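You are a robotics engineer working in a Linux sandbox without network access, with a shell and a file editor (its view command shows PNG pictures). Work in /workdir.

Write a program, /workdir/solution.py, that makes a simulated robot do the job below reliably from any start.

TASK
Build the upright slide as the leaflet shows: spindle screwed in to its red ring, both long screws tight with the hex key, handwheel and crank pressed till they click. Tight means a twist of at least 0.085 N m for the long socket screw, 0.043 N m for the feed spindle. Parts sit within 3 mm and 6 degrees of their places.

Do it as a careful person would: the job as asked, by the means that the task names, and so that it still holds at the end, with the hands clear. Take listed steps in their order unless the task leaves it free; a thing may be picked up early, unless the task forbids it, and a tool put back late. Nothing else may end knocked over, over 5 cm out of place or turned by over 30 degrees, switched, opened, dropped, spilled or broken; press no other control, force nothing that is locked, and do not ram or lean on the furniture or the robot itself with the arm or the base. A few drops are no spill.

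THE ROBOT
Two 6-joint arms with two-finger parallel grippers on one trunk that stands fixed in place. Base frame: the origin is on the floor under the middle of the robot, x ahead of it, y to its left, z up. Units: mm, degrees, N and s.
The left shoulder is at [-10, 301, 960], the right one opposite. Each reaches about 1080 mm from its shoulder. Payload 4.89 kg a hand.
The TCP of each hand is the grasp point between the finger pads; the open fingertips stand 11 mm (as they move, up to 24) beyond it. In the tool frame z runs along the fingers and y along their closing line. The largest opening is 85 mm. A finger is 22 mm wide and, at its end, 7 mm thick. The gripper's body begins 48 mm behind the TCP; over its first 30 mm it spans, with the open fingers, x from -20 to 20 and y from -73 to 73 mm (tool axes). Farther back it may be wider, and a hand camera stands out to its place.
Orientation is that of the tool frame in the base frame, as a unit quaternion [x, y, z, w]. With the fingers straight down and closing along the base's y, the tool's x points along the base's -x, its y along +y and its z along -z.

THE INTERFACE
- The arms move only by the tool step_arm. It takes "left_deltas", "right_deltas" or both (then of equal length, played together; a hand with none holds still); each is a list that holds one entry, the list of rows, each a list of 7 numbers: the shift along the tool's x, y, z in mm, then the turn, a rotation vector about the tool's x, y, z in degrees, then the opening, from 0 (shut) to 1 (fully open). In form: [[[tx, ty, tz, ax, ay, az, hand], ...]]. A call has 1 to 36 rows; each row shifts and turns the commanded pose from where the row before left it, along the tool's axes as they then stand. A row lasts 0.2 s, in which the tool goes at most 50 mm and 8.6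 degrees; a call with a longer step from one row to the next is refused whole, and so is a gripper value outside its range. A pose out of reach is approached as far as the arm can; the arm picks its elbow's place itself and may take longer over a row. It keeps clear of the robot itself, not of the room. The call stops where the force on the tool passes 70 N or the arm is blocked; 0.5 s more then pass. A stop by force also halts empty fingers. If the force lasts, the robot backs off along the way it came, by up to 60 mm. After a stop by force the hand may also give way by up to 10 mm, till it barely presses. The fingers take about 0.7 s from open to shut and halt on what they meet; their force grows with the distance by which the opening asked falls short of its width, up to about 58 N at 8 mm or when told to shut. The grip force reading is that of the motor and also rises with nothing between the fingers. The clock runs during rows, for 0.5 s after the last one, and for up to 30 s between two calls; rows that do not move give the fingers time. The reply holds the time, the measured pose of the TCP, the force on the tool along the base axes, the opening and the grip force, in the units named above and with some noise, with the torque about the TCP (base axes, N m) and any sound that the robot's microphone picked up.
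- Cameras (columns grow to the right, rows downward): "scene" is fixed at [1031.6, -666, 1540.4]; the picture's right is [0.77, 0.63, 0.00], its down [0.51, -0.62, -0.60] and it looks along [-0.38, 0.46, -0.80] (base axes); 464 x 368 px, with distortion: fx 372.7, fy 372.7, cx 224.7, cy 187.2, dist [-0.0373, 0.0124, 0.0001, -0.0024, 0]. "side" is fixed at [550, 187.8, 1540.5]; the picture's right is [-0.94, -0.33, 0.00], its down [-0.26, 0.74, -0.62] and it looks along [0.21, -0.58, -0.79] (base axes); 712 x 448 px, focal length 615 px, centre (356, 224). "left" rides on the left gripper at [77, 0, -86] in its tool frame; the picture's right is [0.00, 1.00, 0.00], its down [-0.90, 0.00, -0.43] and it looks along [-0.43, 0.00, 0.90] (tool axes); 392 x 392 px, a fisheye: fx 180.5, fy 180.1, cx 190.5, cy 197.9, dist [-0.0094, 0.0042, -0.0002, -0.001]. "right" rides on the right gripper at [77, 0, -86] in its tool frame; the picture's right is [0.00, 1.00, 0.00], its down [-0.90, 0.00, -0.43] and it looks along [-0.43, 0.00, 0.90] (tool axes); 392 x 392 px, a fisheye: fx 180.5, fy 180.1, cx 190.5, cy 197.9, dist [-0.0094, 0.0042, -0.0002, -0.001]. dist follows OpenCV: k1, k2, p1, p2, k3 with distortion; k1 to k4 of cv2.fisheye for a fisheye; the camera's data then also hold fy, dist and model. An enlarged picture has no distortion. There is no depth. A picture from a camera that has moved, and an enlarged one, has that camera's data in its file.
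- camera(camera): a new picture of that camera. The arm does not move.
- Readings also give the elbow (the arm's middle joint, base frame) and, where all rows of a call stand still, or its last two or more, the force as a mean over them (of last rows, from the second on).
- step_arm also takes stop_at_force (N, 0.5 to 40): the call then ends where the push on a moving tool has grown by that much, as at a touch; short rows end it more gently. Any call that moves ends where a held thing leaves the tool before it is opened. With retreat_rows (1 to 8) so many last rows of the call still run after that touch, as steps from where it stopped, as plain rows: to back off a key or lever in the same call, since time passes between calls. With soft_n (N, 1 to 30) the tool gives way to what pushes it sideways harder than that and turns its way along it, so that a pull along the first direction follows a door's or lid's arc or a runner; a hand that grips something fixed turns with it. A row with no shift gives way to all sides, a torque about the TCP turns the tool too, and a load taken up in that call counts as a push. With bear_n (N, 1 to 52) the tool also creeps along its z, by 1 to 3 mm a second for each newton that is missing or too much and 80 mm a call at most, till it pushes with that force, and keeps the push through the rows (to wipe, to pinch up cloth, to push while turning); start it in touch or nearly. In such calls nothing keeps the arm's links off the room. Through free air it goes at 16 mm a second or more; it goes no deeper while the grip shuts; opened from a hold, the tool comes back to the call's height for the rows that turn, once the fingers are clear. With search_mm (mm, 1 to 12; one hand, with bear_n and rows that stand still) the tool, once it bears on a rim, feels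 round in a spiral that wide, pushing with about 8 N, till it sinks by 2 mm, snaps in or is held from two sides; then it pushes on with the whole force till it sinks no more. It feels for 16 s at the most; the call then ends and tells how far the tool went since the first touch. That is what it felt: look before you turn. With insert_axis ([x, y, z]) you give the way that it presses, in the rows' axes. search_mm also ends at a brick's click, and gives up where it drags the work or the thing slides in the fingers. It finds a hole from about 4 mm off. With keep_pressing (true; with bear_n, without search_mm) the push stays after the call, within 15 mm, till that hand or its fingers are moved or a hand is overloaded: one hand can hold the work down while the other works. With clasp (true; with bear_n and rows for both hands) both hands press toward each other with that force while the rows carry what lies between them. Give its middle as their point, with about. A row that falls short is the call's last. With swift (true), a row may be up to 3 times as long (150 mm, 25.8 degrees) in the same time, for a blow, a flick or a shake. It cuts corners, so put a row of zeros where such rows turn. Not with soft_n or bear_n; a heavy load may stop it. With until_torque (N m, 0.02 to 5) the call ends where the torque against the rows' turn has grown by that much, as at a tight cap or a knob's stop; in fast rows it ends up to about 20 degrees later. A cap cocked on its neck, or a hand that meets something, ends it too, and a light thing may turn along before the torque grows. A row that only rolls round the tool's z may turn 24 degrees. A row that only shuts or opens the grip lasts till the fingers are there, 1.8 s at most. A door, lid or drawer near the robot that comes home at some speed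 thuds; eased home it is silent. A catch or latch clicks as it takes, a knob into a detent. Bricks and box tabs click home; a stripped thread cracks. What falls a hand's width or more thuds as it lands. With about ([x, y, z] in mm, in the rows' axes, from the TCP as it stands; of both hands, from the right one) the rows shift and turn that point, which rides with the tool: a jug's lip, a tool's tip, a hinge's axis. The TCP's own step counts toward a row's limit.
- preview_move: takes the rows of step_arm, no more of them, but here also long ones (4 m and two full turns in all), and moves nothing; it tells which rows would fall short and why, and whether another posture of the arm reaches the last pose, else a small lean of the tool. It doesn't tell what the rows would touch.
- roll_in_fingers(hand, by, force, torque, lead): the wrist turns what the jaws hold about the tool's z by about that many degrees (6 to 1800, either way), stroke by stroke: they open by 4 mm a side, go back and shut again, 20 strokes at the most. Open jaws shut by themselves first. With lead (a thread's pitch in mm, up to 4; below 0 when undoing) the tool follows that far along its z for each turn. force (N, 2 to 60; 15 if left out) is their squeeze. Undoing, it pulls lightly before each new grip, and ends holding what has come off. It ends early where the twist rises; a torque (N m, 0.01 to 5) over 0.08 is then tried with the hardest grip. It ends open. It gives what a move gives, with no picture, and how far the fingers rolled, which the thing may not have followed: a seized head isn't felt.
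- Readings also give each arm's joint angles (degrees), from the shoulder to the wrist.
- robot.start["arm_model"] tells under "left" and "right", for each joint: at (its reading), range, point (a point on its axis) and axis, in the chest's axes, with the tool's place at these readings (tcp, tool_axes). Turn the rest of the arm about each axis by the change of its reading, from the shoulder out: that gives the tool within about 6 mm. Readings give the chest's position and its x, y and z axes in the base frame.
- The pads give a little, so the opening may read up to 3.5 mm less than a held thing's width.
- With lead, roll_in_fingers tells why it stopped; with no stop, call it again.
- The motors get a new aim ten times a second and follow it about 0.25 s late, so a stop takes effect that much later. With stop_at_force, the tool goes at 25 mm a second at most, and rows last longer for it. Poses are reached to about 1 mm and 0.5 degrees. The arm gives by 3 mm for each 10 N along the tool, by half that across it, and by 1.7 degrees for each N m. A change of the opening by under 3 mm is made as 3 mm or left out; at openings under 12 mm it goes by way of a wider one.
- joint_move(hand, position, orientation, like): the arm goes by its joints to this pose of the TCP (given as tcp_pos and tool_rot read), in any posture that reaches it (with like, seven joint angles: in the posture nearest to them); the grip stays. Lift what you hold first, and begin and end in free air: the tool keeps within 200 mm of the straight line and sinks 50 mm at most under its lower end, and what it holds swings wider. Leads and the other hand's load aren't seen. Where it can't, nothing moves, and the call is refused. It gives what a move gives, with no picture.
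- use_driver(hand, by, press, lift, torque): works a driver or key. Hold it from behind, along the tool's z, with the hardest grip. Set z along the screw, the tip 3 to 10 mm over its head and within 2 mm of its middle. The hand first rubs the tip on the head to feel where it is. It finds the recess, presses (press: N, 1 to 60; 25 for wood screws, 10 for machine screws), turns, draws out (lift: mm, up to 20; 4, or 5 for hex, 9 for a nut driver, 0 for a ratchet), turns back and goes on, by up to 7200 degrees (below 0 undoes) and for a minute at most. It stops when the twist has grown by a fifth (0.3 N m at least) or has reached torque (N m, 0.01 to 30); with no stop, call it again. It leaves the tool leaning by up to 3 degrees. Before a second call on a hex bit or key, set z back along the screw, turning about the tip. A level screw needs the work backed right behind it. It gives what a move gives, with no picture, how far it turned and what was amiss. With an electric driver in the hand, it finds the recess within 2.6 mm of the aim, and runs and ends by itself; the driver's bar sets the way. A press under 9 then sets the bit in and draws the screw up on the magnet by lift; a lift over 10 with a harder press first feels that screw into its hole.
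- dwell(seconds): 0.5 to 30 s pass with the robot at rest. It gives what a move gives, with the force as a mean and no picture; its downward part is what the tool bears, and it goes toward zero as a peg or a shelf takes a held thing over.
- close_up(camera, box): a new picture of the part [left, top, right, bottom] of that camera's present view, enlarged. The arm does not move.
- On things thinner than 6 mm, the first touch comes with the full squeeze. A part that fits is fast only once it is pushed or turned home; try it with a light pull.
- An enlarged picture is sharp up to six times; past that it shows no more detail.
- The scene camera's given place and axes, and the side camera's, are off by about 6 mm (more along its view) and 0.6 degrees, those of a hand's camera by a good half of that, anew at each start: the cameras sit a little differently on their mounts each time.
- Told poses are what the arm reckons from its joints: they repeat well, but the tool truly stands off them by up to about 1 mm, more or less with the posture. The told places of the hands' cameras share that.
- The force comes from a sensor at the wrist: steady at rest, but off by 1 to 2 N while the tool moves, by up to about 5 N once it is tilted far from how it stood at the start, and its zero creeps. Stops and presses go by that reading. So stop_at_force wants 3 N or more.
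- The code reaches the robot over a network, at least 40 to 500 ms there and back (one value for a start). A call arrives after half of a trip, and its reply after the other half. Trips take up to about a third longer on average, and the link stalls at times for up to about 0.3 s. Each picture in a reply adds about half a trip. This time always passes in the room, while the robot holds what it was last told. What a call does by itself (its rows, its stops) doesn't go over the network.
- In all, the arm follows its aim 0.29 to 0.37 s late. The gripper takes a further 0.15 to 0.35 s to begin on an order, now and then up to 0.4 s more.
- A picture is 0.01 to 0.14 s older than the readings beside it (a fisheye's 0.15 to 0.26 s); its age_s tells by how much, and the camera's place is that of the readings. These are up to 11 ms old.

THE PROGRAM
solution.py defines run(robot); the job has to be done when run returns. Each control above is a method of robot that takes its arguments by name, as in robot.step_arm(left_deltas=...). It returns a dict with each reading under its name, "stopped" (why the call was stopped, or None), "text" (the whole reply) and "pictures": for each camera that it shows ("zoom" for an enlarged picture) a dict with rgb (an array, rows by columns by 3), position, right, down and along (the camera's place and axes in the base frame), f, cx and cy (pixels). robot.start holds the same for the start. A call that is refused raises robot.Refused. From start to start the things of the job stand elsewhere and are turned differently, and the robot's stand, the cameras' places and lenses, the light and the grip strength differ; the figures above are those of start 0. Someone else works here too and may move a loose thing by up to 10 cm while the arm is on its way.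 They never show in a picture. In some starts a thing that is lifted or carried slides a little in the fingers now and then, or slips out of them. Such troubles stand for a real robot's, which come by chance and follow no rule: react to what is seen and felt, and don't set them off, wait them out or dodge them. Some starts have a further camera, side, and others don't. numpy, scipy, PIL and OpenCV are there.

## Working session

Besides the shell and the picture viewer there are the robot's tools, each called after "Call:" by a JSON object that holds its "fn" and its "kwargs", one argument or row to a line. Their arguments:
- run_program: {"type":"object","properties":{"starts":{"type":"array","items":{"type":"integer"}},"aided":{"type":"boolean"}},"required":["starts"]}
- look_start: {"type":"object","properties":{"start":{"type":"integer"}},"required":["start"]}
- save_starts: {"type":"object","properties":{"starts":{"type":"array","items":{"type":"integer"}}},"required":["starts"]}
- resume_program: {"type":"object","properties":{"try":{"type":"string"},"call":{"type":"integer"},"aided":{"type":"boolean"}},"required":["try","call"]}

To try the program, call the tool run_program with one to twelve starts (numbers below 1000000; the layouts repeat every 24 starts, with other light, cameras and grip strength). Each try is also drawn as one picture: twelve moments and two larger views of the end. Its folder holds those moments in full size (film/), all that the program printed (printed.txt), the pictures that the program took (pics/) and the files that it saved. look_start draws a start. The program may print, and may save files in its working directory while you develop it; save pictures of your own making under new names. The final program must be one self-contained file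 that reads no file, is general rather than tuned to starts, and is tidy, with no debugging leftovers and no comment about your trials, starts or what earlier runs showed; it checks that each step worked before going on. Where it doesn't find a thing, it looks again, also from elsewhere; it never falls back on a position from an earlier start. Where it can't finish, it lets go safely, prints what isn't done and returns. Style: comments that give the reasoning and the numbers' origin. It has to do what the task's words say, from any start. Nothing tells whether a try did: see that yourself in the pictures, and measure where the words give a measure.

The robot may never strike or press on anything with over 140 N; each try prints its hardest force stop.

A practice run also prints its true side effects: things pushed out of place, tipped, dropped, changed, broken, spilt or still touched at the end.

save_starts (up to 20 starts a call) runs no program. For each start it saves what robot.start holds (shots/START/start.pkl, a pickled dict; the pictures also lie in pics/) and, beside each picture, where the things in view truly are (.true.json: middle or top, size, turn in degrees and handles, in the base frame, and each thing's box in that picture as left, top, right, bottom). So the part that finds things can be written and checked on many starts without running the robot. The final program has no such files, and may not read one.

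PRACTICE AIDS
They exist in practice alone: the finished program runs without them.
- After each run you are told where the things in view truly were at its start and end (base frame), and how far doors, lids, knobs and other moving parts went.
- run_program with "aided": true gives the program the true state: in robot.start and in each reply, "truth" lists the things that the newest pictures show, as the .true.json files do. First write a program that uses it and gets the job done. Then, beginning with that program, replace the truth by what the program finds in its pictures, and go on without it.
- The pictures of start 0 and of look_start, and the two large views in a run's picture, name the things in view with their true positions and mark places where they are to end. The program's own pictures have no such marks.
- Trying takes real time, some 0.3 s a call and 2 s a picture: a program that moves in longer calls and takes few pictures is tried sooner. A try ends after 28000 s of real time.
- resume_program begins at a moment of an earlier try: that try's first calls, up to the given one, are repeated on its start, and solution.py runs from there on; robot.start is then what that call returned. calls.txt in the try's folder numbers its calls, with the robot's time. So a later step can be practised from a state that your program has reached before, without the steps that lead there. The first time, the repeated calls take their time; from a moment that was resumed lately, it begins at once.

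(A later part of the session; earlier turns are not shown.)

```bash
cd /workdir; cat p6_job.py
```

```text
# ------------------------------------------------------------------------------------ finding

class Lookout:
    """Keeps what is known of the bench up to date."""

    def __init__(self, robot):
        self.robot, self.bench = robot, Bench()
        self.hands = [Hand(robot, name, self.bench) for name in ("left", "right")]
        self.hands[0].other, self.hands[1].other = self.hands[::-1]
        self.hand = None  # the one that works
        self.built = []  # the foot and what has been fitted
        self.lost = []  # the kinds of part whose places aren't known
        self.pictures = []  # of surveys that did not find them all
        self.setbacks = 0

    def named(self, kind):
        return [part for part in self.bench.parts if part.name == kind]

    @property
    def foot(self):
        return self.named("foot")[0]

    def find_bench(self):
        """Finds the racks, picks the nearer arm for the work and calibrates its camera."""
        pictures, bench = self.robot.start["pictures"], self.bench
        if self.setbacks:
            for hand in self.hands:
                hand.draw_in()
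            pictures = {name: self.robot.camera(camera=name)["pictures"][name] for name in pictures}
        score, frame = rack_guesses([Picture(data) for data in pictures.values()])[0]
        if score < 0.15:
            raise Setback("the racks are not to be seen")
        bench.set_frame(frame)
        middle = carry(frame, [*(MAT_LOW + MAT_HIGH) / 2, 0])
        hand = self.hand = min(self.hands, key=lambda hand: length(hand.shoulder - middle))
        hand.other.park()
        hand.set_fingers(0)
        picture = hand.look(Thing(RACKS, frame).middle, 230, 270)

        def fit_racks(frame, plays):
            found = match(picture, Thing(RACKS, frame), plays)
            if found.quality < 0.5:
                raise Setback("the racks are not where they seemed to be")
            bench.set_frame(found.pose)

        def column_tops():
            return np.array([column.position + column.shape.high * Z for column in self.named("column")])

        fit_racks(frame, flat_play(Thing(RACKS, frame).middle, 30, 6) + [Play(Z, 8)])
        sightings = hand.sight(column_tops())
        tops = hand.calibrate(sightings, column_tops(), height_error=10)
        # Pictures give the height to 2 mm only, which is too coarse for the flat parts.
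        tops += hand.touch(tops[0]) * Z
        hand.rise(15)
        tops = hand.calibrate(sightings, tops, height_error=0.1)
        picture.pose = picture.tool @ hand.mount
        fit_racks(shift((tops - column_tops()).mean(0)) @ bench.frame, flat_play(tops.mean(0), 1, 2))
        self.lost = list(LOOSE_PARTS)

    def overview(self):
        """Pictures that cover the mat; after a setback they are taken from other places."""
        self.bench.unsurveyed = True
        if self.hand.held is None:
            self.hand.set_fingers(0)
        aside = 40 * upright((0, 0, 0), 140 * self.setbacks)[:3, 0] * (self.setbacks > 0)
        pictures = []
        for row, y in enumerate((60, -170, -400)):
            for x in (10, 190)[::(-1) ** row]:
                pose = self.hand.view(carry(self.bench.frame, aside + [x, y, 0]), 290, 320)
                if pose is not None:
                    self.hand.travel(pose)
                    pictures.append(self.hand.snap(around(carry(self.bench.frame, aside + [x, y, 0]), 290)))
        return pictures

    def survey(self):
        """Looks over the mat for the parts whose places aren't known, the large ones first."""
        self.pictures = self.pictures[-12:] + self.overview()
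        for kind in sorted(self.lost, key=lambda kind: -np.prod(SHAPES[kind].high - SHAPES[kind].low)):
            part = self.bench.recognise(self.pictures, kind, [resting(kind, 90 * (kind == "crank"))])
            if part is not None:
                self.bench.parts.append(part)
                self.lost.remove(kind)
        if self.lost:
            missing = ", ".join(self.lost)
            # It may have been taken for another part, so the next survey starts afresh.
            for part in self.loose():
                self.lose(part)
            raise Setback(f"not found: {missing}")
        self.bench.unsurveyed, self.pictures = False, []

    def loose(self):
        """The parts that lie on the mat."""
        return [part for part in self.bench.parts
                if part not in self.built and part is not self.hand.held and not self.bench.is_racked(part)]

    def lose(self, part):
        self.bench.parts.remove(part)
        self.lost.append(part.name)

    def inspect(self, part):
        """Measures a part that is not yet fitted from straight above."""
        top = part.middle + (part.corners()[:, 2].max() - part.middle[2]) * Z
        field = 2 * length(part.corners()[:, :2] - top[:2]).max() + 20
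        picture = self.hand.look(top, field, max(160, 1.45 * field)).behind(self.bench.known)
        if self.bench.is_racked(part):
            pivot = carry(part.pose, RACK_DEPTH / 2 * Z)
            plays = [Play(Z, 12, pivot)] * (part.name == "key")
            found = match(picture, part, plays + [Play(axis, 3.5, pivot) for axis in (X, Y)])
        else:
            found = match_lying(picture, part, 11, 8, either_way=part.name in ("table", "crank"))
        if found.quality < 0.6:
            if not self.bench.is_racked(part):
                self.lose(part)
            raise Setback(f"the {part.name} is not where it was")
        part.pose = found.pose
        if part.name == "handwheel":
            hole = shift([CRANK_OFFSET, 0, part.shape.high[2]])
            spin = max(range(0, 360, 3),
                       key=lambda spin: edge_fit(picture, Thing(CRANK_HOLE, part.pose @ turn(Z, spin) @ hole)))
            part.pose = part.pose @ turn(Z, spin)
            part.pose = match(picture, part, [Play(Z, 3, part.position)]).pose

    def read_label(self, foot):
        """Turns the foot's frame so that the white label is on its -y side."""
        flanks = np.array([[x, -38, z] for x in range(-24, 25, 4) for z in (9, 11, 13)])
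        nearer_first = sorted((foot.pose, foot.pose @ turn(Z, 180)),
                              key=lambda pose: length(carry(pose, -38 * Y) - self.hand.shoulder))
        for pose in nearer_first:
            points = carry(pose, flanks)
            try:
                picture = self.hand.look(points.mean(0), 90, 200, bearing=heading(-pose[:3, 1]), tilts=(35, 25, 45))
            except Setback:
                continue
            others = [thing for thing in self.bench.known if thing is not foot]
            points = points[in_sight(points, picture.eye, picture.blockers + others)]
            if len(points) > len(flanks) / 2:
                white, blue = (picture.likeness(colour, points).mean() for colour in (LABEL, FOOT_FLANK))
                if max(white, blue) > 0.3 and max(white, blue) > 3 * min(white, blue):
                    foot.pose = pose if white > blue else pose @ turn(Z, 180)
                    return
        raise Setback("the foot's label could not be made out")

    def track_foot(self, like=None):
        """Measures the foot afresh and moves all that is built with it."""
        foot = self.foot
        picture = self.hand.look(foot.position + 22 * Z, 170, 250, like)
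        found = match(picture.behind(self.bench.parts), foot, flat_play(foot.middle, 8, 5))
        pose = found.pose if found.quality > 0.6 else self.search_foot()
        motion = pose @ inverse(foot.pose)
        for part in self.built:
            part.pose = motion @ part.pose
        if found.quality <= 0.6:
            raise Setback("the foot was not where it had been")

    def search_foot(self):
        """The pose of a foot that has been pushed aside, which is taken to turn it but little."""
        pictures, was = self.overview(), self.foot.pose
        found = self.bench.recognise(pictures, "foot", [np.eye(4)], instead_of=self.built)
        if found is None:
            raise Setback("the foot is not to be found")
        self.bench.unsurveyed = False
        return found.pose if found.pose[:3, 0] @ was[:3, 0] > 0 else found.pose @ turn(Z, 180)

    def aim(self, marks, like):
        """The motion that takes these faces from where they should be to where they are seen."""
        expected = np.array([mark.position for mark in marks])
        middle = expected.mean(0)
        picture = self.hand.look(middle, 45 + length(expected[-1] - expected[0]), 140, like).behind(self.built)
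        found = [match(picture, mark, flat_play(mark.position, 4.5)) for mark in marks]
        if min(mark.quality for mark in found) < 0.5:
            raise Setback("the seat is not to be seen")
        seen = np.array([mark.pose[:3, 3] for mark in found])
        spin = wrapped(heading(seen[-1] - seen[0]) - heading(expected[-1] - expected[0]))
        return shift(seen.mean(0) - middle) @ turn(Z, spin, middle)


# ----------------------------------------------------------------------------------- handling

NUDGES = [(0, 0, 0)] + [0.8 * upright((0, 0, 0), angle)[:3, 0] for angle in (0, 120, 240, 60, 180, 300)]
HEIGHT_SLACK = 2.0  # felt heights repeat to 0.7 mm, and the arm is off by up to 1 mm
ANY_LEAN = (0, 15, -15, 25, -25, 35, -35, 45, -45, 55, -55)


class Handler(Lookout):
    """Picks parts up and puts them down."""

    def plan(self, part, places, lift):
        """A grasp with which the part can be taken up and fitted at one of the places, or None."""
        leans = (0, 10, -10) if part.pose[2, 2] > 0.9 else (20, -20, 35, -35, 45, -45)
        tried = []
        for grasp in grasps(self.hand, part, leans, GRIPS[part.name].ways[:1]):
            # Grasps that differ only by a round part's own spin fare alike at the places.
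            key = grasp.hold[:3, 2:] if len(places) > 2 else grasp.hold[:3]
            if not any(np.allclose(key, other, atol=0.05) for other in tried):
                tried.append(key)
                if best_placing(self.hand, part, grasp.hold, grasp.width, places, lift) is not None:
                    return grasp
        return None

    def fetch(self, part, places, lift):
        """Takes up a part such that it can be fitted at one of the places from `lift` above."""
        for _ in range(4):
            self.inspect(part)
            grasp = self.plan(part, places, lift)
            if grasp is not None:
                return self.pick(part, grasp)
            self.relocate(part, lambda: self.plan(part, places, lift))
        raise Setback(f"no way to take hold of the {part.name}")

    def pick(self, part, grasp):
        hand, lift = self.hand, RACK_DEPTH + 10 if self.bench.is_racked(part) else 18
        hover = shift(HOVER * Z) @ grasp.pose
        hand.travel(hand.raised(hover, hover[2, 3] + 15))
        hand.set_fingers(grasp.opening)
        hand.settle(hover, within=0.5)
        if hand.lower(hand.pose[2, 3] - grasp.pose[2, 3], force=6, step=2.5):
            short = hand.pose[2, 3] - grasp.pose[2, 3]
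            hand.rise(1 if short < 2 else HOVER)
            if short >= 2:
                raise Setback(f"the fingers met something above the {part.name}")
        hand.set_fingers(0)
        if not -4 < hand.width - grasp.width < 2.5:
            hand.set_fingers(grasp.opening)
            hand.rise(HOVER)
            raise Setback(f"the fingers did not close on the {part.name}")
        # Closing has centred the part between the pads.
        hold = inverse(hand.pose) @ part.pose
        off_centre = (hold - grasp.hold)[1, 3]
        hand.held, hand.hold = part, shift(-off_centre * Y) @ hold
        if self.bench.is_racked(part) and not hand.posture(shift(lift * Z) @ hand.pose):
            hand.line(self.tipping(part.pose) @ hand.pose)
        hand.rise(lift, step=8)

    def tipping(self, hole):
        """The lean toward the shoulder that a hole in the rack allows; it adds 8 mm to the reach."""
        inward = (self.hand.shoulder - hole[:3, 3]) * [1, 1, 0]
        return turn(np.cross(Z, inward / length(inward)), 1.5, carry(hole, RACK_DEPTH / 2 * Z))

    def free_places(self, part):
        """Poses on open mat and well in reach; near and roomy ones come first."""
        spots = carry(self.bench.frame, [[x, y, 0] for x in range(-40, 250, 25) for y in range(-440, 140, 25)])
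        reach = length((spots - self.hand.shoulder)[:, :2])
        room = self.bench.room(spots, [part]) - np.sort(part.shape.high - part.shape.low)[1] / 2
        usable = (reach > 520) & (reach < 840) & (room > 12)
        cost = length(spots - part.middle) - 6 * np.minimum(room, 60) + 2 * np.maximum(reach - 760, 0)
        pose = moved_to(part.pose, part.position - part.middle * [1, 1, 0])
        for spot in spots[usable][np.argsort(cost[usable])]:
            for spin in sorted(range(-150, 181, 30), key=abs):
                place = upright(spot * [1, 1, 0], spin) @ pose
                if self.bench.gap(part, place) > 10:
                    yield place

    def any_grasps(self, part):
        """A few grasps that will do for moving a part, the hand leaning as far as it must."""
        return [grasp for way in GRIPS[part.name].ways
                for grasp in itertools.islice(grasps(self.hand, part, ANY_LEAN, [way]), 4)]

    def relocate(self, part, suits=lambda: True):
        """Moves a part over the mat to a place where it `suits`, or makes room to take hold of it."""
        options = self.any_grasps(part)
        if not options or self.bench.is_racked(part):
            return self.make_room(part, suits if options else lambda: self.any_grasps(part))
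        for place in itertools.islice(self.free_places(part), 600):
            for grasp in options:
                if best_placing(self.hand, part, grasp.hold, grasp.width, [place], HOVER) is not None:
                    if suppose(part, place, suits):
                        self.pick(part, grasp)
                        return self.set_down([place])
                    break
        raise Setback(f"no better place for the {part.name}")

    def make_room(self, part, helps):
        """Turns the key's handle along its rack, or moves a neighbour, if that is what `helps`."""
        for other in sorted(self.bench.parts, key=lambda other: length(other.middle - part.middle)):
            if other is part or other in self.built:
                continue
            if not self.bench.is_racked(other):
                if suppose(other, shift(-500 * Z) @ other.pose, helps):
                    self.inspect(other)
                    return self.relocate(other, helps)
            elif other.name == "key":
                for spin in (90, 60, 120):
                    if suppose(other, self.bench.free_hole(other) @ turn(Z, spin), helps):
                        return self.rack(other, (spin, spin + 180))
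        raise Setback(f"the {part.name} is out of reach")

    def placing(self, places, lift):
        hand = self.hand
        place = best_placing(hand, hand.held, hand.hold, hand.width, places, lift)
        if place is None:
            raise Setback(f"no room to put the {hand.held.name} in place")
        return place

    def check_hold(self):
        """Measures the held part, against another background if it doesn't stand out."""
        hand = self.hand
        for spin in (None, 50, -100):
            if spin is not None:
                hand.travel(hand.raised(turn(Z, spin, hand.pose[:3, 3]) @ hand.pose, hand.pose[2, 3] + 20))
            if hand.measure_hold():
                return
        raise Setback(f"the {hand.held.name} is not to be made out in the fingers")

    def hover(self, place, height):
        """Brings the held part over a place, and measures it there: it may have slid on the way."""
        hand = self.hand
        for _ in range(3):
            before = hand.hold
            hand.travel(shift(height * Z) @ place @ inverse(hand.hold))
            self.check_hold()
            if length((hand.hold - before)[:3, 3]) < 2 and length(hand.held.position - place[:3, 3] - height * Z) < 4:
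                return
        raise Setback(f"the {hand.held.name} does not stay put in the fingers")

    def lower_onto(self, place, entry, is_rest=True):
        """Lowers the held part to a place that it starts to enter `entry` higher.

        The hand is sent well below a place where the part should come to rest, so that it is
        felt there.  If it is held up on the way, it is lifted a little and tried slightly aside.
        """
        hand, part = self.hand, self.hand.held
        self.hover(place, entry + 12)
        height, slack = entry + 1, min(3, 0.7 * entry)
        for nudge in NUDGES:
            hand.settle(shift(nudge + (height + 2) * Z) @ place @ inverse(hand.hold), hand.hold[:3, 3])
            hand.lower(height + 2 + 9 * is_rest, force=8, step=1.6, soft_n=3)
            height = part.position[2] - place[2, 3]
            if abs(height) < slack:
                return
            if height < 0:
                break
            if height > entry - slack:
                # A blow on the rim may have turned the part between the pads.
                hand.rise(5)
                hand.measure_hold()
        if part.name in ("spindle", "screw") and height < 10:
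            # A thread catches at the first touch, and would bring the whole slide along.
            hand.line(turn(Z, 100, part.position) @ hand.pose)
        hand.rise(entry + 12 - height, step=5)
        raise Setback(f"the {part.name} does not go home")

    def let_go(self, place):
        hand = self.hand
        part, hand.held = hand.held, None
        hand.set_fingers(min(hand.width + 2 * RELEASE_GAP + 1, FULL_OPENING))
        part.pose = place
        hand.back_off()

    def set_down(self, places):
        """Puts the held part on the mat, at the first of the places that has room for the hand."""
        hand = self.hand
        place = next((place for place in places if best_placing(
            hand, hand.held, hand.hold, hand.width, [place], HOVER) is not None), None)
        if place is None:
            raise Setback(f"no room to put the {hand.held.name} down")
        hand.travel(shift(14 * Z) @ place @ inverse(hand.hold))
        hand.measure_hold()
        hand.settle(shift(10 * Z) @ place @ inverse(hand.hold), within=1)
        if not hand.lower(20, force=6, step=1.6):
            raise Setback("the mat was not felt")
        self.let_go(place)

    def rack(self, part, spins=EVERY_SPIN):
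        """Stands a part in its hole in the rack."""
        hand, hole = self.hand, self.bench.free_hole(part)
        places = [lean @ hole @ turn(Z, spin) for lean in (np.eye(4), self.tipping(hole)) for spin in spins]
        if hand.held is not part:
            self.fetch(part, places, RACK_DEPTH + 12)
        place = self.placing(places, RACK_DEPTH + 12)
        mouth = Thing(RACK_MOUTHS[part.name], hole @ shift(RACK_DEPTH * Z))
        place = self.aim([mouth], place @ inverse(hand.hold)) @ place
        self.lower_onto(place, RACK_DEPTH)
        self.let_go(place)

    def put_away(self):
        """Frees the hand of what it holds."""
        part = self.hand.held
        if part is None:
            return
        if part.name in RACK_HOLES:
            return self.rack(part)
        rest = upright(part.middle * [1, 1, 0] + self.bench.height * Z) @ resting(part.name, 90 * (part.name == "crank"))
        self.set_down(self.free_places(Thing(part.shape, rest)))


# ---------------------------------------------------------------------------------------- job

# Where a part goes on the foot: its x, the height of its underside when home and when it first
# meets its seat, the faces to aim by with their x and height, and the ways it may be turned.
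Seat = namedtuple("Seat", "kind x home entry marks spins", defaults=[EVERY_SPIN])
COLUMN_TOPS = [(COLUMN_TOP, x, 112) for x in BOTH_COLUMNS]
COLUMN_SEATS = [Seat("column", x, 12, 22, [(FOOT_HOLE, x, 22)]) for x in BOTH_COLUMNS]
RING_SEATS = [Seat("buffer ring", x, 22, 112, [(COLUMN_TOP, x, 112)]) for x in BOTH_COLUMNS]
TABLE_SEAT = Seat("table", 0, 30, 112, COLUMN_TOPS, [0])
SPINDLE_SEAT = Seat("spindle", 0, 70, 72, [(NUT_MOUTH, 0, 72)])
THRUST_SEAT = Seat("thrust ring", 0, 104.5, 146, COLUMN_TOPS)
PLATE_SEAT = Seat("head plate", 0, 108, 146, COLUMN_TOPS, [0, 180])
SCREW_SEATS = [Seat("screw", x, 12, 124, [(PLATE_HOLE, x, 124)]) for x in BOTH_COLUMNS]
COLLAR_SEAT = Seat("collar", 0, 124, 146, [(SPINDLE_TOP, 0, 146)])
WHEEL_SEAT = Seat("handwheel", 0, 138.2, 146, [(COLLAR_TOP, 0, 136)], [0])
CRANK_SEAT = Seat("crank", CRANK_OFFSET, 146, 153, [(CRANK_HOLE, CRANK_OFFSET, 153)])
RING_FALL = 24  # the palm would meet the column's top 18 mm before a buffer ring is down
# Threads: the way down to the stop, the pitch, and a twist of about twice what counts as tight.
SPINDLE_TRAVEL, SPINDLE_PITCH, SPINDLE_TWIST = 9.0, 1.5, 0.1
SCREW_TRAVEL, SCREW_PITCH, SCREW_TWIST, SOCKET_DEPTH = 6.0, 1.0, 0.15, 4.0
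PRESS_FORCES = (25, 38, 50)  # push fits take up to 45 N
ATTEMPTS = 6


class Job(Handler):
    """The steps of the leaflet."""

    def has_room(self):
        """Whether the hand can fit the table, lift the screws in and turn the key where the foot stands."""
        hand, pose = self.hand, self.foot.pose
        obstacles = hand.obstacles(ignore=[self.foot])
        low = [pose @ tool_pose((0, -4, 73), yaw) for yaw in (0, 180)]
        high = [pose @ tool_pose((x, 0, z), yaw) for x in BOTH_COLUMNS for z in (235, 310) for yaw in range(0, 360, 60)]
        # The driver leans the hand by up to 3 degrees, which swings the wrist 18 mm aside.
        cramped = [hand.clearance(tool, obstacles, 68, enough=25, margin=ARM_MARGIN + 15) < 25 for tool in high]
        return sum(cramped) <= 4 and any(hand.clearance(tool, obstacles, 44) > 5 for tool in low)

    def ready_foot(self):
        self.put_away()
        for _ in range(4):
            self.inspect(self.foot)
            if self.has_room():
                self.read_label(self.foot)
                self.built = [self.foot]
                return
            self.relocate(self.foot, self.has_room)
        raise Setback("no room round the foot")

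    def bring(self, seat, fall=0):
        """Fetches a part and holds it on its seat, or `fall` above; returns its place."""
        hand, entry = self.hand, seat.entry - seat.home - fall

        def places():
            return [self.foot.pose @ upright([seat.x, 0, seat.home + fall], spin) for spin in seat.spins]

        if hand.held is None or hand.held.name != seat.kind:
            self.put_away()
            self.fetch(next(part for part in self.named(seat.kind) if part not in self.built), places(), entry + 12)
        like = self.placing(places(), entry + 12) @ inverse(hand.hold)
        self.track_foot(like)
        marks = [Thing(shape, self.foot.pose @ shift([x, 0, z])) for shape, x, z in seat.marks]
        place = self.aim(marks, like) @ self.placing(places(), entry + 12)
        self.lower_onto(place, entry, is_rest=not fall)
        self.built.append(hand.held)
        return shift(-fall * Z) @ place

    def fit(self, seat, fall=0):
        self.let_go(self.bring(seat, fall))

    def screw_in_spindle(self):
        """Rolls the spindle in by hand until its red ring stops it, and feels that it is down."""
        hand, spindle = self.hand, self.built[-1]
        if hand.held is spindle and length(carry(hand.hold, [0 * Z, 70 * Z])[:, :2]).max() > 1.5:
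            self.let_go(spindle.pose)  # the wrist has to roll about the spindle's own axis
        if hand.held is not spindle:
            self.track_foot()
            self.close_round(spindle)
        hand.held = None
        for _ in range(5):
            stopped = hand.call("roll_in_fingers", hand=hand.name, by=1800, force=20,
                                torque=SPINDLE_TWIST, lead=SPINDLE_PITCH)
            if stopped:
                break
        hand.opening = hand.width
        hand.back_off()
        spindle.pose = self.foot.pose @ shift((SPINDLE_SEAT.home - SPINDLE_TRAVEL) * Z)
        proud = hand.touch(carry(spindle.pose, spindle.shape.high * Z))
        hand.rise(15)
        if not stopped or "twist" not in stopped or proud > HEIGHT_SLACK:
            spindle.pose = shift(max(proud, 0) * Z) @ spindle.pose
            raise Setback("the spindle is not down to its ring")

    def close_round(self, part):
        """Puts the open fingers round a fitted part."""
        hand = self.hand
        grasp = next(grasps(hand, part, [0], GRIPS[part.name].ways), None)
        if grasp is None:
            raise Setback(f"no room for the fingers round the {part.name}")
        hand.travel(shift(HOVER * Z) @ grasp.pose)
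        hand.set_fingers(grasp.opening)
        hand.settle(shift(HOVER * Z) @ grasp.pose)
        if hand.lower(HOVER, force=6, step=2.5):
            hand.rise(HOVER)
            raise Setback(f"the fingers met something above the {part.name}")

    def tighten(self, seat):
        """Drives a screw with the key until the twist rises with the head down on the plate."""
        hand, key = self.hand, self.named("key")[0]
        screw = min(self.named("screw"), key=lambda screw: length(screw.position - carry(self.foot.pose, seat.x * X)))

        def places():
            return [upright(carry(screw.pose, screw.shape.high * Z), spin) for spin in EVERY_SPIN]

        if hand.held is not key:
            self.put_away()
            self.fetch(key, places(), 12)
        like = self.placing(places(), 12) @ inverse(hand.hold)
        self.track_foot(like)
        screw.pose = self.aim([Thing(SCREW_HEAD, places()[0])], like) @ screw.pose
        bottom = self.foot.position[2] + seat.home - SCREW_TRAVEL
        for _ in range(6):
            place = self.placing(places(), 12)
            self.hover(place, 10)
            hand.settle(shift(5 * Z) @ place @ inverse(hand.hold), hand.hold[:3, 3])
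            stopped = hand.call("use_driver", hand=hand.name, by=3000, press=10, lift=5, torque=SCREW_TWIST)
            proud = key.position[2] + SOCKET_DEPTH - screw.shape.high[2] - bottom
            turned = re.search(r"turned: (-?[\d.]+)", hand.reply["text"])
            sunk = float(turned[1]) / 360 * SCREW_PITCH if turned else 0
            screw.pose = shift(-np.clip(sunk, 0, screw.position[2] - bottom) * Z) @ screw.pose
            hand.rise(10 + places()[0][2, 3] - key.position[2], step=4)
            if stopped and "twist" in stopped and abs(proud) < HEIGHT_SLACK:
                return
        raise Setback("the screw does not come tight")

    def return_key(self):
        key = self.named("key")[0]
        askew = length(rotation_between(key.pose, self.bench.free_hole(key)))
        if self.hand.held is key or not self.bench.is_racked(key) or askew > 15:
            self.rack(key, [0])

    def press(self):
        """Presses the part last fitted with shut fingertips, harder and harder until it clicks."""
        hand, part = self.hand, self.built[-1]
        hand.touch(carry(part.pose, part.shape.high * Z))
        hand.sounds.clear()
        for force in PRESS_FORCES:
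            hand.play([np.zeros(6)] * 10, bear_n=force)
            if hand.sounds:
                break
        hand.back_off()
        if not hand.sounds:
            raise Setback(f"the {part.name} did not click")
        part.pose = shift(-1.2 * Z) @ part.pose

    def clear_hands(self):
        self.put_away()
        self.hand.travel(self.hand.raised(self.hand.pose, self.bench.height + 300))

    def steps(self):
        do = functools.partial
        return [("finding the bench", self.find_bench),
                ("setting out the foot", self.ready_foot),
                *[("fitting a column", do(self.fit, seat)) for seat in COLUMN_SEATS],
                *[("fitting a buffer ring", do(self.fit, seat, RING_FALL)) for seat in RING_SEATS],
                ("fitting the table", do(self.fit, TABLE_SEAT)),
                ("starting the spindle", do(self.bring, SPINDLE_SEAT)),
                ("screwing the spindle in", self.screw_in_spindle),
                ("fitting the thrust ring", do(self.fit, THRUST_SEAT)),
                ("fitting the head plate", do(self.fit, PLATE_SEAT)),
                *[("putting a screw in", do(self.fit, seat)) for seat in SCREW_SEATS],
                *[("tightening a screw", do(self.tighten, seat)) for seat in SCREW_SEATS],
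                ("putting the key back", self.return_key),
                ("fitting the collar", do(self.fit, COLLAR_SEAT)),
                ("fitting the handwheel", do(self.fit, WHEEL_SEAT)),
                ("pressing the handwheel home", self.press),
                ("fitting the crank", do(self.fit, CRANK_SEAT)),
                ("pressing the crank home", self.press),
                ("leaving the key as it stood", self.return_key),
                ("clearing the hands", self.clear_hands)]

    def attempt(self, step):
        """Tries a step until it works; False if it never does."""
        for _ in range(ATTEMPTS):
            try:
                if self.lost:
                    self.survey()
                step()
                return True
            except Setback as trouble:
                print(f"  setback: {trouble}")
                self.setbacks += 1
                if isinstance(trouble, Dropped):
                    self.lose(trouble.part)
        return False


def run(robot):
    job = Job(robot)
    steps = job.steps()
    for number, (name, step) in enumerate(steps):
        if not job.attempt(step):
            print("Not done:", "; ".join(name for name, _ in steps[number:]))
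            return
    print("The upright slide is built.")
```

```bash
cd /workdir; cat hooks.py; cat build.sh; cat mockall.sh; cat mock.py; cat ed.py; cat dbg2.py; cat plan_test.py; cat lay.py; ls runs | tail -40
```

```text
# ---- development hooks (never part of the final program)
import pickle as _pk, time as _time, traceback as _tb, sys as _sys
_LOG = open('log.txt', 'w'); _N = [0]; _R = {}; _KEEP = []
np.set_printoptions(precision=2, suppress=True, linewidth=220)
def _log(*a):
    print(f"[{_R.get('t', 0):6.1f}|{_R.get('n', 0):3d}]", *a, file=_LOG); _LOG.flush()
_print = print
def print(*a, **k):
    _print(*a, **k)
    if 'file' not in k: _log('##', *a)
class _Robot:
    def __init__(s, r): s._r = r; s.start = r.start; s.Refused = r.Refused
    def __getattr__(s, name):
        def f(**k):
            r = getattr(s._r, name)(**k); _R['n'] = _R.get('n', 0) + 1; _R['t'] = r.get('time', _R.get('t', 0))
            if r.get('truth'): _R['truth'] = r['truth']
            h = _R.get('hand')
            if h and name not in ('close_up', 'camera') and (set(k) - {h + '_deltas'} or r['stopped'] or 'heard' in r['text']):
                _log('   ', name, {a: b for a, b in k.items() if 'deltas' not in a and a != 'hand'}, r[h + '_tcp_pos'], 'F', r[h + '_ft_force'], 'T', r[h + '_torque'], 'w', r[h + '_gripper_width'], (r['stopped'] or '')[:70],
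                     *[l for l in r['text'].split('\n') if not l.startswith(('left', 'right', 'time', 'chest', 'stopped'))])
            return r
        return f
def _truth(p):
    T = [t for t in _R.get('truth', []) if 'centre' in t]
    if not T: return ''
    t = min(T, key=lambda t: length(np.array(t['centre']) - p))
    return f"truth {t['name']} {np.array(t['centre']) - p} tilt {t.get('tilt')}" if length(np.array(t['centre']) - p) < 15 else ''
_match = match
def match(picture, thing, plays):
    m = _match(picture, thing, plays); who = _sys._getframe(1).f_code.co_name
    if who == '<genexpr>' or who == 'match_lying':
        f = _sys._getframe(1)
        while f.f_code.co_name in ('<genexpr>', 'match_lying'): f = f.f_back
        who = f.f_code.co_name
    if who in ('recognise', 'sight'): return m
    _N[0] += 1; name = thing.name or 'face'
    _log(f"  match{_N[0]} {who} {name} q{m.quality:.2f}", m.amounts, m.pose[:3, 3], _truth(Thing(thing.shape, m.pose).middle) if thing.name else '')
    try:
        was = thing.pose; thing.pose = m.pose; o = Outline(picture, thing, [Play(X, 1)], np.zeros(1)); thing.pose = was
        im = (255 * (np.asarray(picture.lens['rgb']) / 255.) ** 0.7).astype(np.uint8)
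        if len(o.points):
            px, n, _ = o.at(np.zeros(1))
            for p, st in zip(px, picture.edge_strength(px, n, 1)): cv2.circle(im, tuple(int(v) for v in np.round(p)), 0, (255, 255, 0) if st > 0.25 else (255, 0, 255), -1)
        cv2.putText(im, f"{_N[0]} {who} {name} {m.quality:.2f}", (3, 14), 0, 0.5, (255, 255, 255))
        cv2.imwrite(f'm{_N[0]:03d}.jpg', im[..., ::-1], [1, 92])
        sh = lambda s: next((k for k, v in SHAPES.items() if v is s), None) or vars(s)
        _pk.dump(dict(who=who, lens=picture.lens, pose=picture.pose, tool=picture.tool, name=thing.name, shape=vars(thing.shape), start=was, found=m.pose, plays=[tuple(p) for p in plays],
                      blockers=[(vars(b.shape), b.pose) for b in picture.blockers if b is not thing]), open(f'm{_N[0]:03d}.pkl', 'wb'))
    except Exception: _log(_tb.format_exc())
    return m
def _wrap(cls, name, show=lambda s, a, r: r):
    old = getattr(cls, name)
    def new(s, *a, **k):
        if cls is Job and s.hand: _R['hand'] = s.hand.name
        t = _time.process_time()
        try: r = old(s, *a, **k)
        except Setback as e: _log(name, 'RAISED', e); raise
        _log(name, show(s, a, r), f'cpu {_time.process_time() - t:.1f}'); return r
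    setattr(cls, name, new)
def _p(T): return None if T is None else f"{T[:3, 3]} z{T[:3, 2]} yaw {heading(-T[:3, 0]):.0f}"
_wrap(Job, 'pick', lambda s, a, r: (a[0].name, _p(a[1].pose), a[1].opening, 'w', s.hand.width, 'hold', _p(s.hand.hold)))
_wrap(Job, 'survey', lambda s, a, r: [(p.name, p.middle.round().tolist()) for p in s.bench.parts if not s.bench.is_racked(p) and p not in s.built])
_wrap(Job, 'lower_onto', lambda s, a, r: ('miss', s.hand.held.position - a[0][:3, 3]))
_wrap(Hand, 'touch'); _wrap(Job, 'relocate', lambda s, a, r: (a[0].name, a[0].middle))
_wrap(Job, 'attempt', lambda s, a, r: ('=======', getattr(a[0], 'func', a[0]).__name__, [x[:2] for x in getattr(a[0], 'args', ())[:1]], r))
_wrap(Job, 'read_label', lambda s, a, r: heading(a[0].pose[:3, 0]))
_wrap(Hand, 'calibrate', lambda s, a, r: ((inverse(NOMINAL_MOUNT) @ s.mount)[:3, 3], rotation_between(NOMINAL_MOUNT, s.mount), r[0, 2] - 104))
_wrap(Hand, 'measure_hold', lambda s, a, r: (r, _p(s.hold)))
_wrap(Hand, 'look', lambda s, a, r: f"tilt {np.degrees(np.arccos((r.eye - a[0])[2] / length(r.eye - a[0]))):.0f} dist {length(r.eye - a[0]):.0f} f {r.lens['f']:.0f}")
_settle, _follow = Hand.settle, Hand.follow
def _s(s, goal, point=(0, 0, 0), **k):
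    out = []
    def note(): out.append(f"{carry(goal, point) - carry(s.pose, point)} {length(rotation_between(s.pose, goal)):.2f}")
    def f(*a, **kw): r = _follow(s, *a, **kw); note(); return r
    note(); s.follow = f
    try: _settle(s, goal, point, **k)
    finally: del s.follow; _log('  settle', *out)
Hand.settle = _s
_run = run
def run(robot):
    try: _run(_Robot(robot))
    except Exception: _log(_tb.format_exc()); raise
#!/bin/bash
cd /workdir; cat p1_shapes.py p2_vision.py p3_bench.py p4_hand.py p5_grasp.py p6_job.py "$@" > solution.py; python3 -m py_compile solution.py
#!/bin/bash
cd /workdir; python3 mock.py 0 2 4 6 8 10 12 14 16 18 20 22 > tmp/m1.txt 2>&1 & python3 mock.py 1 3 5 7 9 11 13 15 17 19 21 23 > tmp/m2.txt 2>&1; wait
cat tmp/m1.txt tmp/m2.txt | sort -n | sed -e 's/>>Not done: \([^;]*\);[^|]*/NOT DONE \1 /' -e 's/>>The upright slide is built./OK/' | python3 -c "
import sys,itertools
for l in sys.stdin: print(' | '.join(k for k,_ in itertools.groupby(l.rstrip().split(' | '))))"
"""runs the whole program on a kinematic stand-in: true places, perfect matches"""
import sys
import dv
from dv import *
from plan_test import names
G=dv.__dict__
class Mock:
    class Refused(Exception): pass
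    def __init__(s,n):
        s.start=pickle.load(open(f'shots/{n}/start.pkl','rb')); s.state={k:v for k,v in s.start.items() if k!='pictures'}; s.T={}; s.t=0; s.n=0; s.width=0; s.pics=0
        for h in ('left','right'):
            T=shift(s.start[h+'_tcp_pos']); T[:3,:3]=Rotation.from_quat(s.start[h+'_tool_rot']).as_matrix(); s.T[h]=T
    def reply(s,stopped=None,text=''):
        s.n+=1
        for h,T in s.T.items(): s.state[h+'_tcp_pos']=T[:3,3].tolist(); s.state[h+'_tool_rot']=Rotation.from_matrix(T[:3,:3]).as_quat().tolist()
        return dict(s.state,stopped=stopped,text=text,time=s.t)
    def step_arm(s,**k):
        h='left' if 'left_deltas' in k else 'right'; rows=k[h+'_deltas'][0]; assert 1<=len(rows)<=36
        for r in rows:
            assert length(r[:3])<=50 and length(r[3:6])<=8.6 and 0<=r[6]<=1,r
            D=shift(r[:3]); D[:3,:3]=Rotation.from_rotvec(r[3:6],degrees=True).as_matrix(); s.T[h]=s.T[h]@D; s.t+=0.2
            if r[6]>0: s.width=0
            s.state[h+'_gripper_width']=max(r[6]*85,s.width)
        s.t+=1
        return s.reply(text='heard: snap' if 'bear_n' in k else '')
    def close_up(s,camera,box):
        C=s.T[camera]@NOMINAL_MOUNT; s.pics+=1
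        return dict(s.reply(),pictures={'zoom':dict(rgb=np.zeros((8,8,3),np.uint8),right=C[:3,0],down=C[:3,1],along=C[:3,2],position=C[:3,3],f=500,cx=4,cy=4)})
    def roll_in_fingers(s,hand,**k):
        s.T[hand]=shift(-9*Z)@s.T[hand]; s.width=0; s.state[hand+'_gripper_width']=18; s.t+=140; return s.reply('the twist rose')
    def use_driver(s,hand,**k):
        s.T[hand]=shift(-15*Z)@s.T[hand]@turn(Z,0); s.t+=160; return s.reply('the twist has grown','turned: 2100')
def simulate(n,verbose=False):
    r=Mock(n); out=[]
    G['match']=lambda pic,thing,plays:Match(thing.pose,0.9,np.zeros(len(plays))); G['edge_fit']=lambda p,t:0
    o,ex,ey=rackframe(n); G['rack_guesses']=lambda p:[(1,upright(o,heading(ex)))]
    Hand.calibrate=lambda s,si,a,height_error:a
    Picture.likeness=lambda s,c,p:np.float32([c is G['LABEL']])
    todo=[t for t in truth(n) if t['name'] in names]
    def recognise(s,pics,kind,rests,instead_of=()):
        t=next((t for t in todo if names[t['name']]==kind),None)
        if t is None: return Thing(SHAPES[kind],s.frame@shift([150,-330,0])@resting(kind,90*(kind=='crank')),kind)
        todo.remove(t); return Thing(SHAPES[kind],upright([*t['centre'][:2],740],t['yaw']+{'crank':-90,'foot':180}.get(kind,0))@resting(kind,90*(kind=='crank')),kind)
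    Bench.recognise=recognise
    def lower(s,distance,force,step=3,**o):
        f=sys._getframe(1); who=f.f_code.co_name
        if who=='lower_onto' and f.f_locals['is_rest']: s.line(shift(-(distance-9)*Z)@s.pose,step); return True
        if who in('touch','set_down'): s.line(shift(-(12 if who=='touch' else 10)*Z)@s.pose,step); return True
        s.line(shift(-distance*Z)@s.pose,step)
        if who=='pick':
            r.width=f.f_locals['grasp'].width; g=f.f_locals['grasp']; lean=round(np.degrees(np.arccos(-g.pose[2,2])))
            if sys._getframe(2).f_code.co_name!='fetch' or lean>20: out.append(f"{sys._getframe(2).f_code.co_name} {f.f_locals['part'].name} {lean}")
        return False
    Hand.lower=lower
    look=Hand.look
    def looked(s,point,*a,**k):
        p=look(s,point,*a,**k); tilt=np.degrees(np.arccos((p.eye-point)[2]/length(p.eye-point))); who=sys._getframe(1)
        if tilt>10 and who.f_code.co_name in('aim','inspect'): out.append(f"{who.f_code.co_name}:{getattr(who.f_locals.get('part') or s.held,'name','')}@{tilt:.0f}")
        return p
    Hand.look=looked
    G['print']=lambda *a:out.append('>>'+' '.join(map(str,a)))
    t0=time.time()
    try: run(r)
    finally: Hand.look=look
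    print(n,*out,f'{r.n} calls {r.pics} pics {r.t:.0f}s cpu {time.time()-t0:.0f}',sep=' | ',flush=True)
if __name__=='__main__':
    for n in (map(int,sys.argv[1:]) if sys.argv[1:] else range(24)): simulate(n)
def sub(f,a,b,n=1):
    s=open(f).read(); assert s.count(a)>=1,(f,a); open(f,'w').write(s.replace(a,b) if n==0 else s.replace(a,b,n))
def between(f,a,b,new):
    s=open(f).read(); i=s.index(a); j=s.index(b,i+1) if b else len(s); open(f,'w').write(s[:i]+new+s[j:])
from mock import *
import traceback
def why(s,p,load,opening=None,ignore=()):
    sys.stdout.write(f"   arm {s.arm_gap(p,s.obstacles(ignore)):.0f}")
    ob=s.obstacles(ignore); gs=[s.clearance(p,([t],lo[None],hi[None]),opening,load=load) for t,lo,hi in zip(*ob)]; i=int(np.argmin(gs))
    sys.stdout.write(f'   {p[:3,3].round()} {p[:3,2].round(2)} dist {length((p[:3,3]-s.shoulder)[:2]):.0f} gap {gs[i]:.1f} {ob[0][i].name or i}\n')
old=Hand.travel
def travel(s,b):
    if s.route(b) is None:
        for p in (s.pose,b): why(s,p,s.load())
        sys.stdout.write(' '.join(f.name for f in traceback.extract_stack()[-6:])+'\n'); raise KeyError
    return old(s,b)
Hand.travel=travel
oldp=Handler.placing
def placing(s,places,lift):
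    try: return oldp(s,places,lift)
    except Setback:
        for p in places[:3]: why(s.hand,p@inverse(s.hand.hold),None,s.hand.width+8,[s.hand.held]); why(s.hand,shift(lift*Z)@p@inverse(s.hand.hold),None,s.hand.width+8,[s.hand.held])
        sys.stdout.write(' '.join(f.name for f in traceback.extract_stack()[-6:])+'\n'); raise KeyError
Handler.placing=placing
for n in sys.argv[1:]:
    try: sys.stdout.write(n+'\n'); simulate(int(n))
    except KeyError: pass
"""plans all grasps offline from the true places"""
from dv import *
np.set_printoptions(precision=0,suppress=True)
names={'slide foot':'foot','red buffer ring':'buffer ring','slide table':'table','thrust ring':'thrust ring','head plate':'head plate','graduated collar':'collar','slide handwheel':'handwheel','crank handle':'crank'}
class R: pass
def setpose(h,T): h.reply=dict(h.reply); h.reply[h.name+'_tcp_pos']=T[:3,3]; h.reply[h.name+'_tool_rot']=Rotation.from_matrix(T[:3,:3]).as_quat()
def world(n):
    r=R(); r.start=pickle.load(open(f'shots/{n}/start.pkl','rb')); j=Job(r); o,ex,ey=rackframe(n); j.bench.set_frame(upright(o,heading(ex))); j.bench.unsurveyed=False
    mid=carry(j.bench.frame,[*(MAT_LOW+MAT_HIGH)/2,0]); j.hand=min(j.hands,key=lambda h:length(h.shoulder-mid))
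    for h in j.hands: h.travel=(lambda h:lambda goal:setpose(h,goal))(h)
    j.hand.other.park()
    for t in truth(n):
        if t['name'] in names:
            k=names[t['name']]; j.bench.parts.append(Thing(SHAPES[k],upright([*t['centre'][:2],740],t['yaw']+{'crank':-90,'foot':180}.get(k,0))@resting(k,90*(k=='crank')),k))
    return j
if __name__=='__main__':
  for n in (map(int,sys.argv[1:]) if sys.argv[1:] else range(24)):
    j=world(n); out=[]; t0=time.time(); foot=j.foot; h=j.hand
    def lean(g): return round(np.degrees(np.arccos(-g.pose[2,2])))
    def pick(part,g): j.last=(part,g)
    def set_down(places):
        part,g=j.last; out.append(f'move {part.name} lean {lean(g)} w{g.width} by {length(places[0][:3,3]-part.position):.0f}'); part.pose=places[0]
    def rack(key,spins): out.append(f'turn key {spins[0]}'); key.pose=j.bench.free_hole(key)@turn(Z,spins[0])
    j.pick=pick; j.set_down=set_down; j.rack=rack; j.inspect=j.read_label=lambda p:None
    try: j.ready_foot()
    except Setback as e: out.append(f'!!! {e}'); j.built=[foot]
    for seat in [*COLUMN_SEATS,*RING_SEATS,TABLE_SEAT,SPINDLE_SEAT,THRUST_SEAT,PLATE_SEAT,*SCREW_SEATS,Seat('key',-24,136,136,[]),COLLAR_SEAT,WHEEL_SEAT,CRANK_SEAT]:
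        part=[p for p in j.named(seat.kind) if p not in j.built][0]; fall=RING_FALL*(seat.kind=='buffer ring')
        places=[foot.pose@upright([seat.x,0,seat.home+fall],s) for s in seat.spins]; lift=seat.entry-seat.home-fall+12
        try:
            j.fetch(part,places,lift); g=j.last[1]
            if lean(g) not in (0,20): out.append(f'{part.name} lean {lean(g)}')
            p=best_placing(h,part,g.hold,g.width,places,lift)
        except Setback as e: out.append(f'!!! {e}'); p=places[0]
        if seat.kind=='key': part.pose=j.bench.free_hole(part); continue
        part.pose=shift(-(fall+{'spindle':9,'screw':6,'handwheel':1.2}.get(seat.kind,0))*Z)@p
        j.built.append(part)
    print(n,h.name,*out,f'{time.time()-t0:.0f}s',sep=' | ',flush=True)
from plan_test import *
ims=[]
for n in map(int,sys.argv[1:]):
    j=world(n); b=j.bench; S=0.75; im=np.full((620,500,3),255,np.uint8)
    xs,ys=np.meshgrid(np.arange(500)/S-250,(250-np.arange(620)/S))
    P=carry(b.frame,np.stack([xs,ys,0*xs],-1))
    d=length((P-j.hand.shoulder)[...,:2])
    for r in (520,760,840,910): im[abs(d-r)<1]=(200,200,255)
    for z in (3,15,45,100):
        for t in b.known[1:]:
            m=t.distance(P+z*Z,2)<0; im[m]=(120,120,120) if not t.name else (0,120,0) if z<45 else (200,0,0)
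    im[abs(xs+85)<1]=0
    for t in b.parts:
        q=carry(inverse(b.frame),t.middle); cv2.putText(im,t.name[:6],(int((q[0]+250)*S),int((250-q[1])*S)),0,0.35,(0,0,255))
    cv2.putText(im,str(n),(5,20),0,0.7,0); ims.append(im)
cv2.imwrite('tmp/lay.png',np.hstack(ims))
003_start0
004_start0
005_start0
006_start0
007_start0
008_start0
009_start0
010_start0
011_start0
012_start0
013_start0
014_start0
015_start0
016_start0
017_start0
018_start0
019_start0
020_start0
020_start1
020_start2
020_start3
021_start0
021_start10
021_start18
021_start20
021_start21
021_start5
022_start0
023_start0
023_start20
024_start0
024_start20
025_start0
025_start25
025_start26
025_start27
025_start34
025_start45
```

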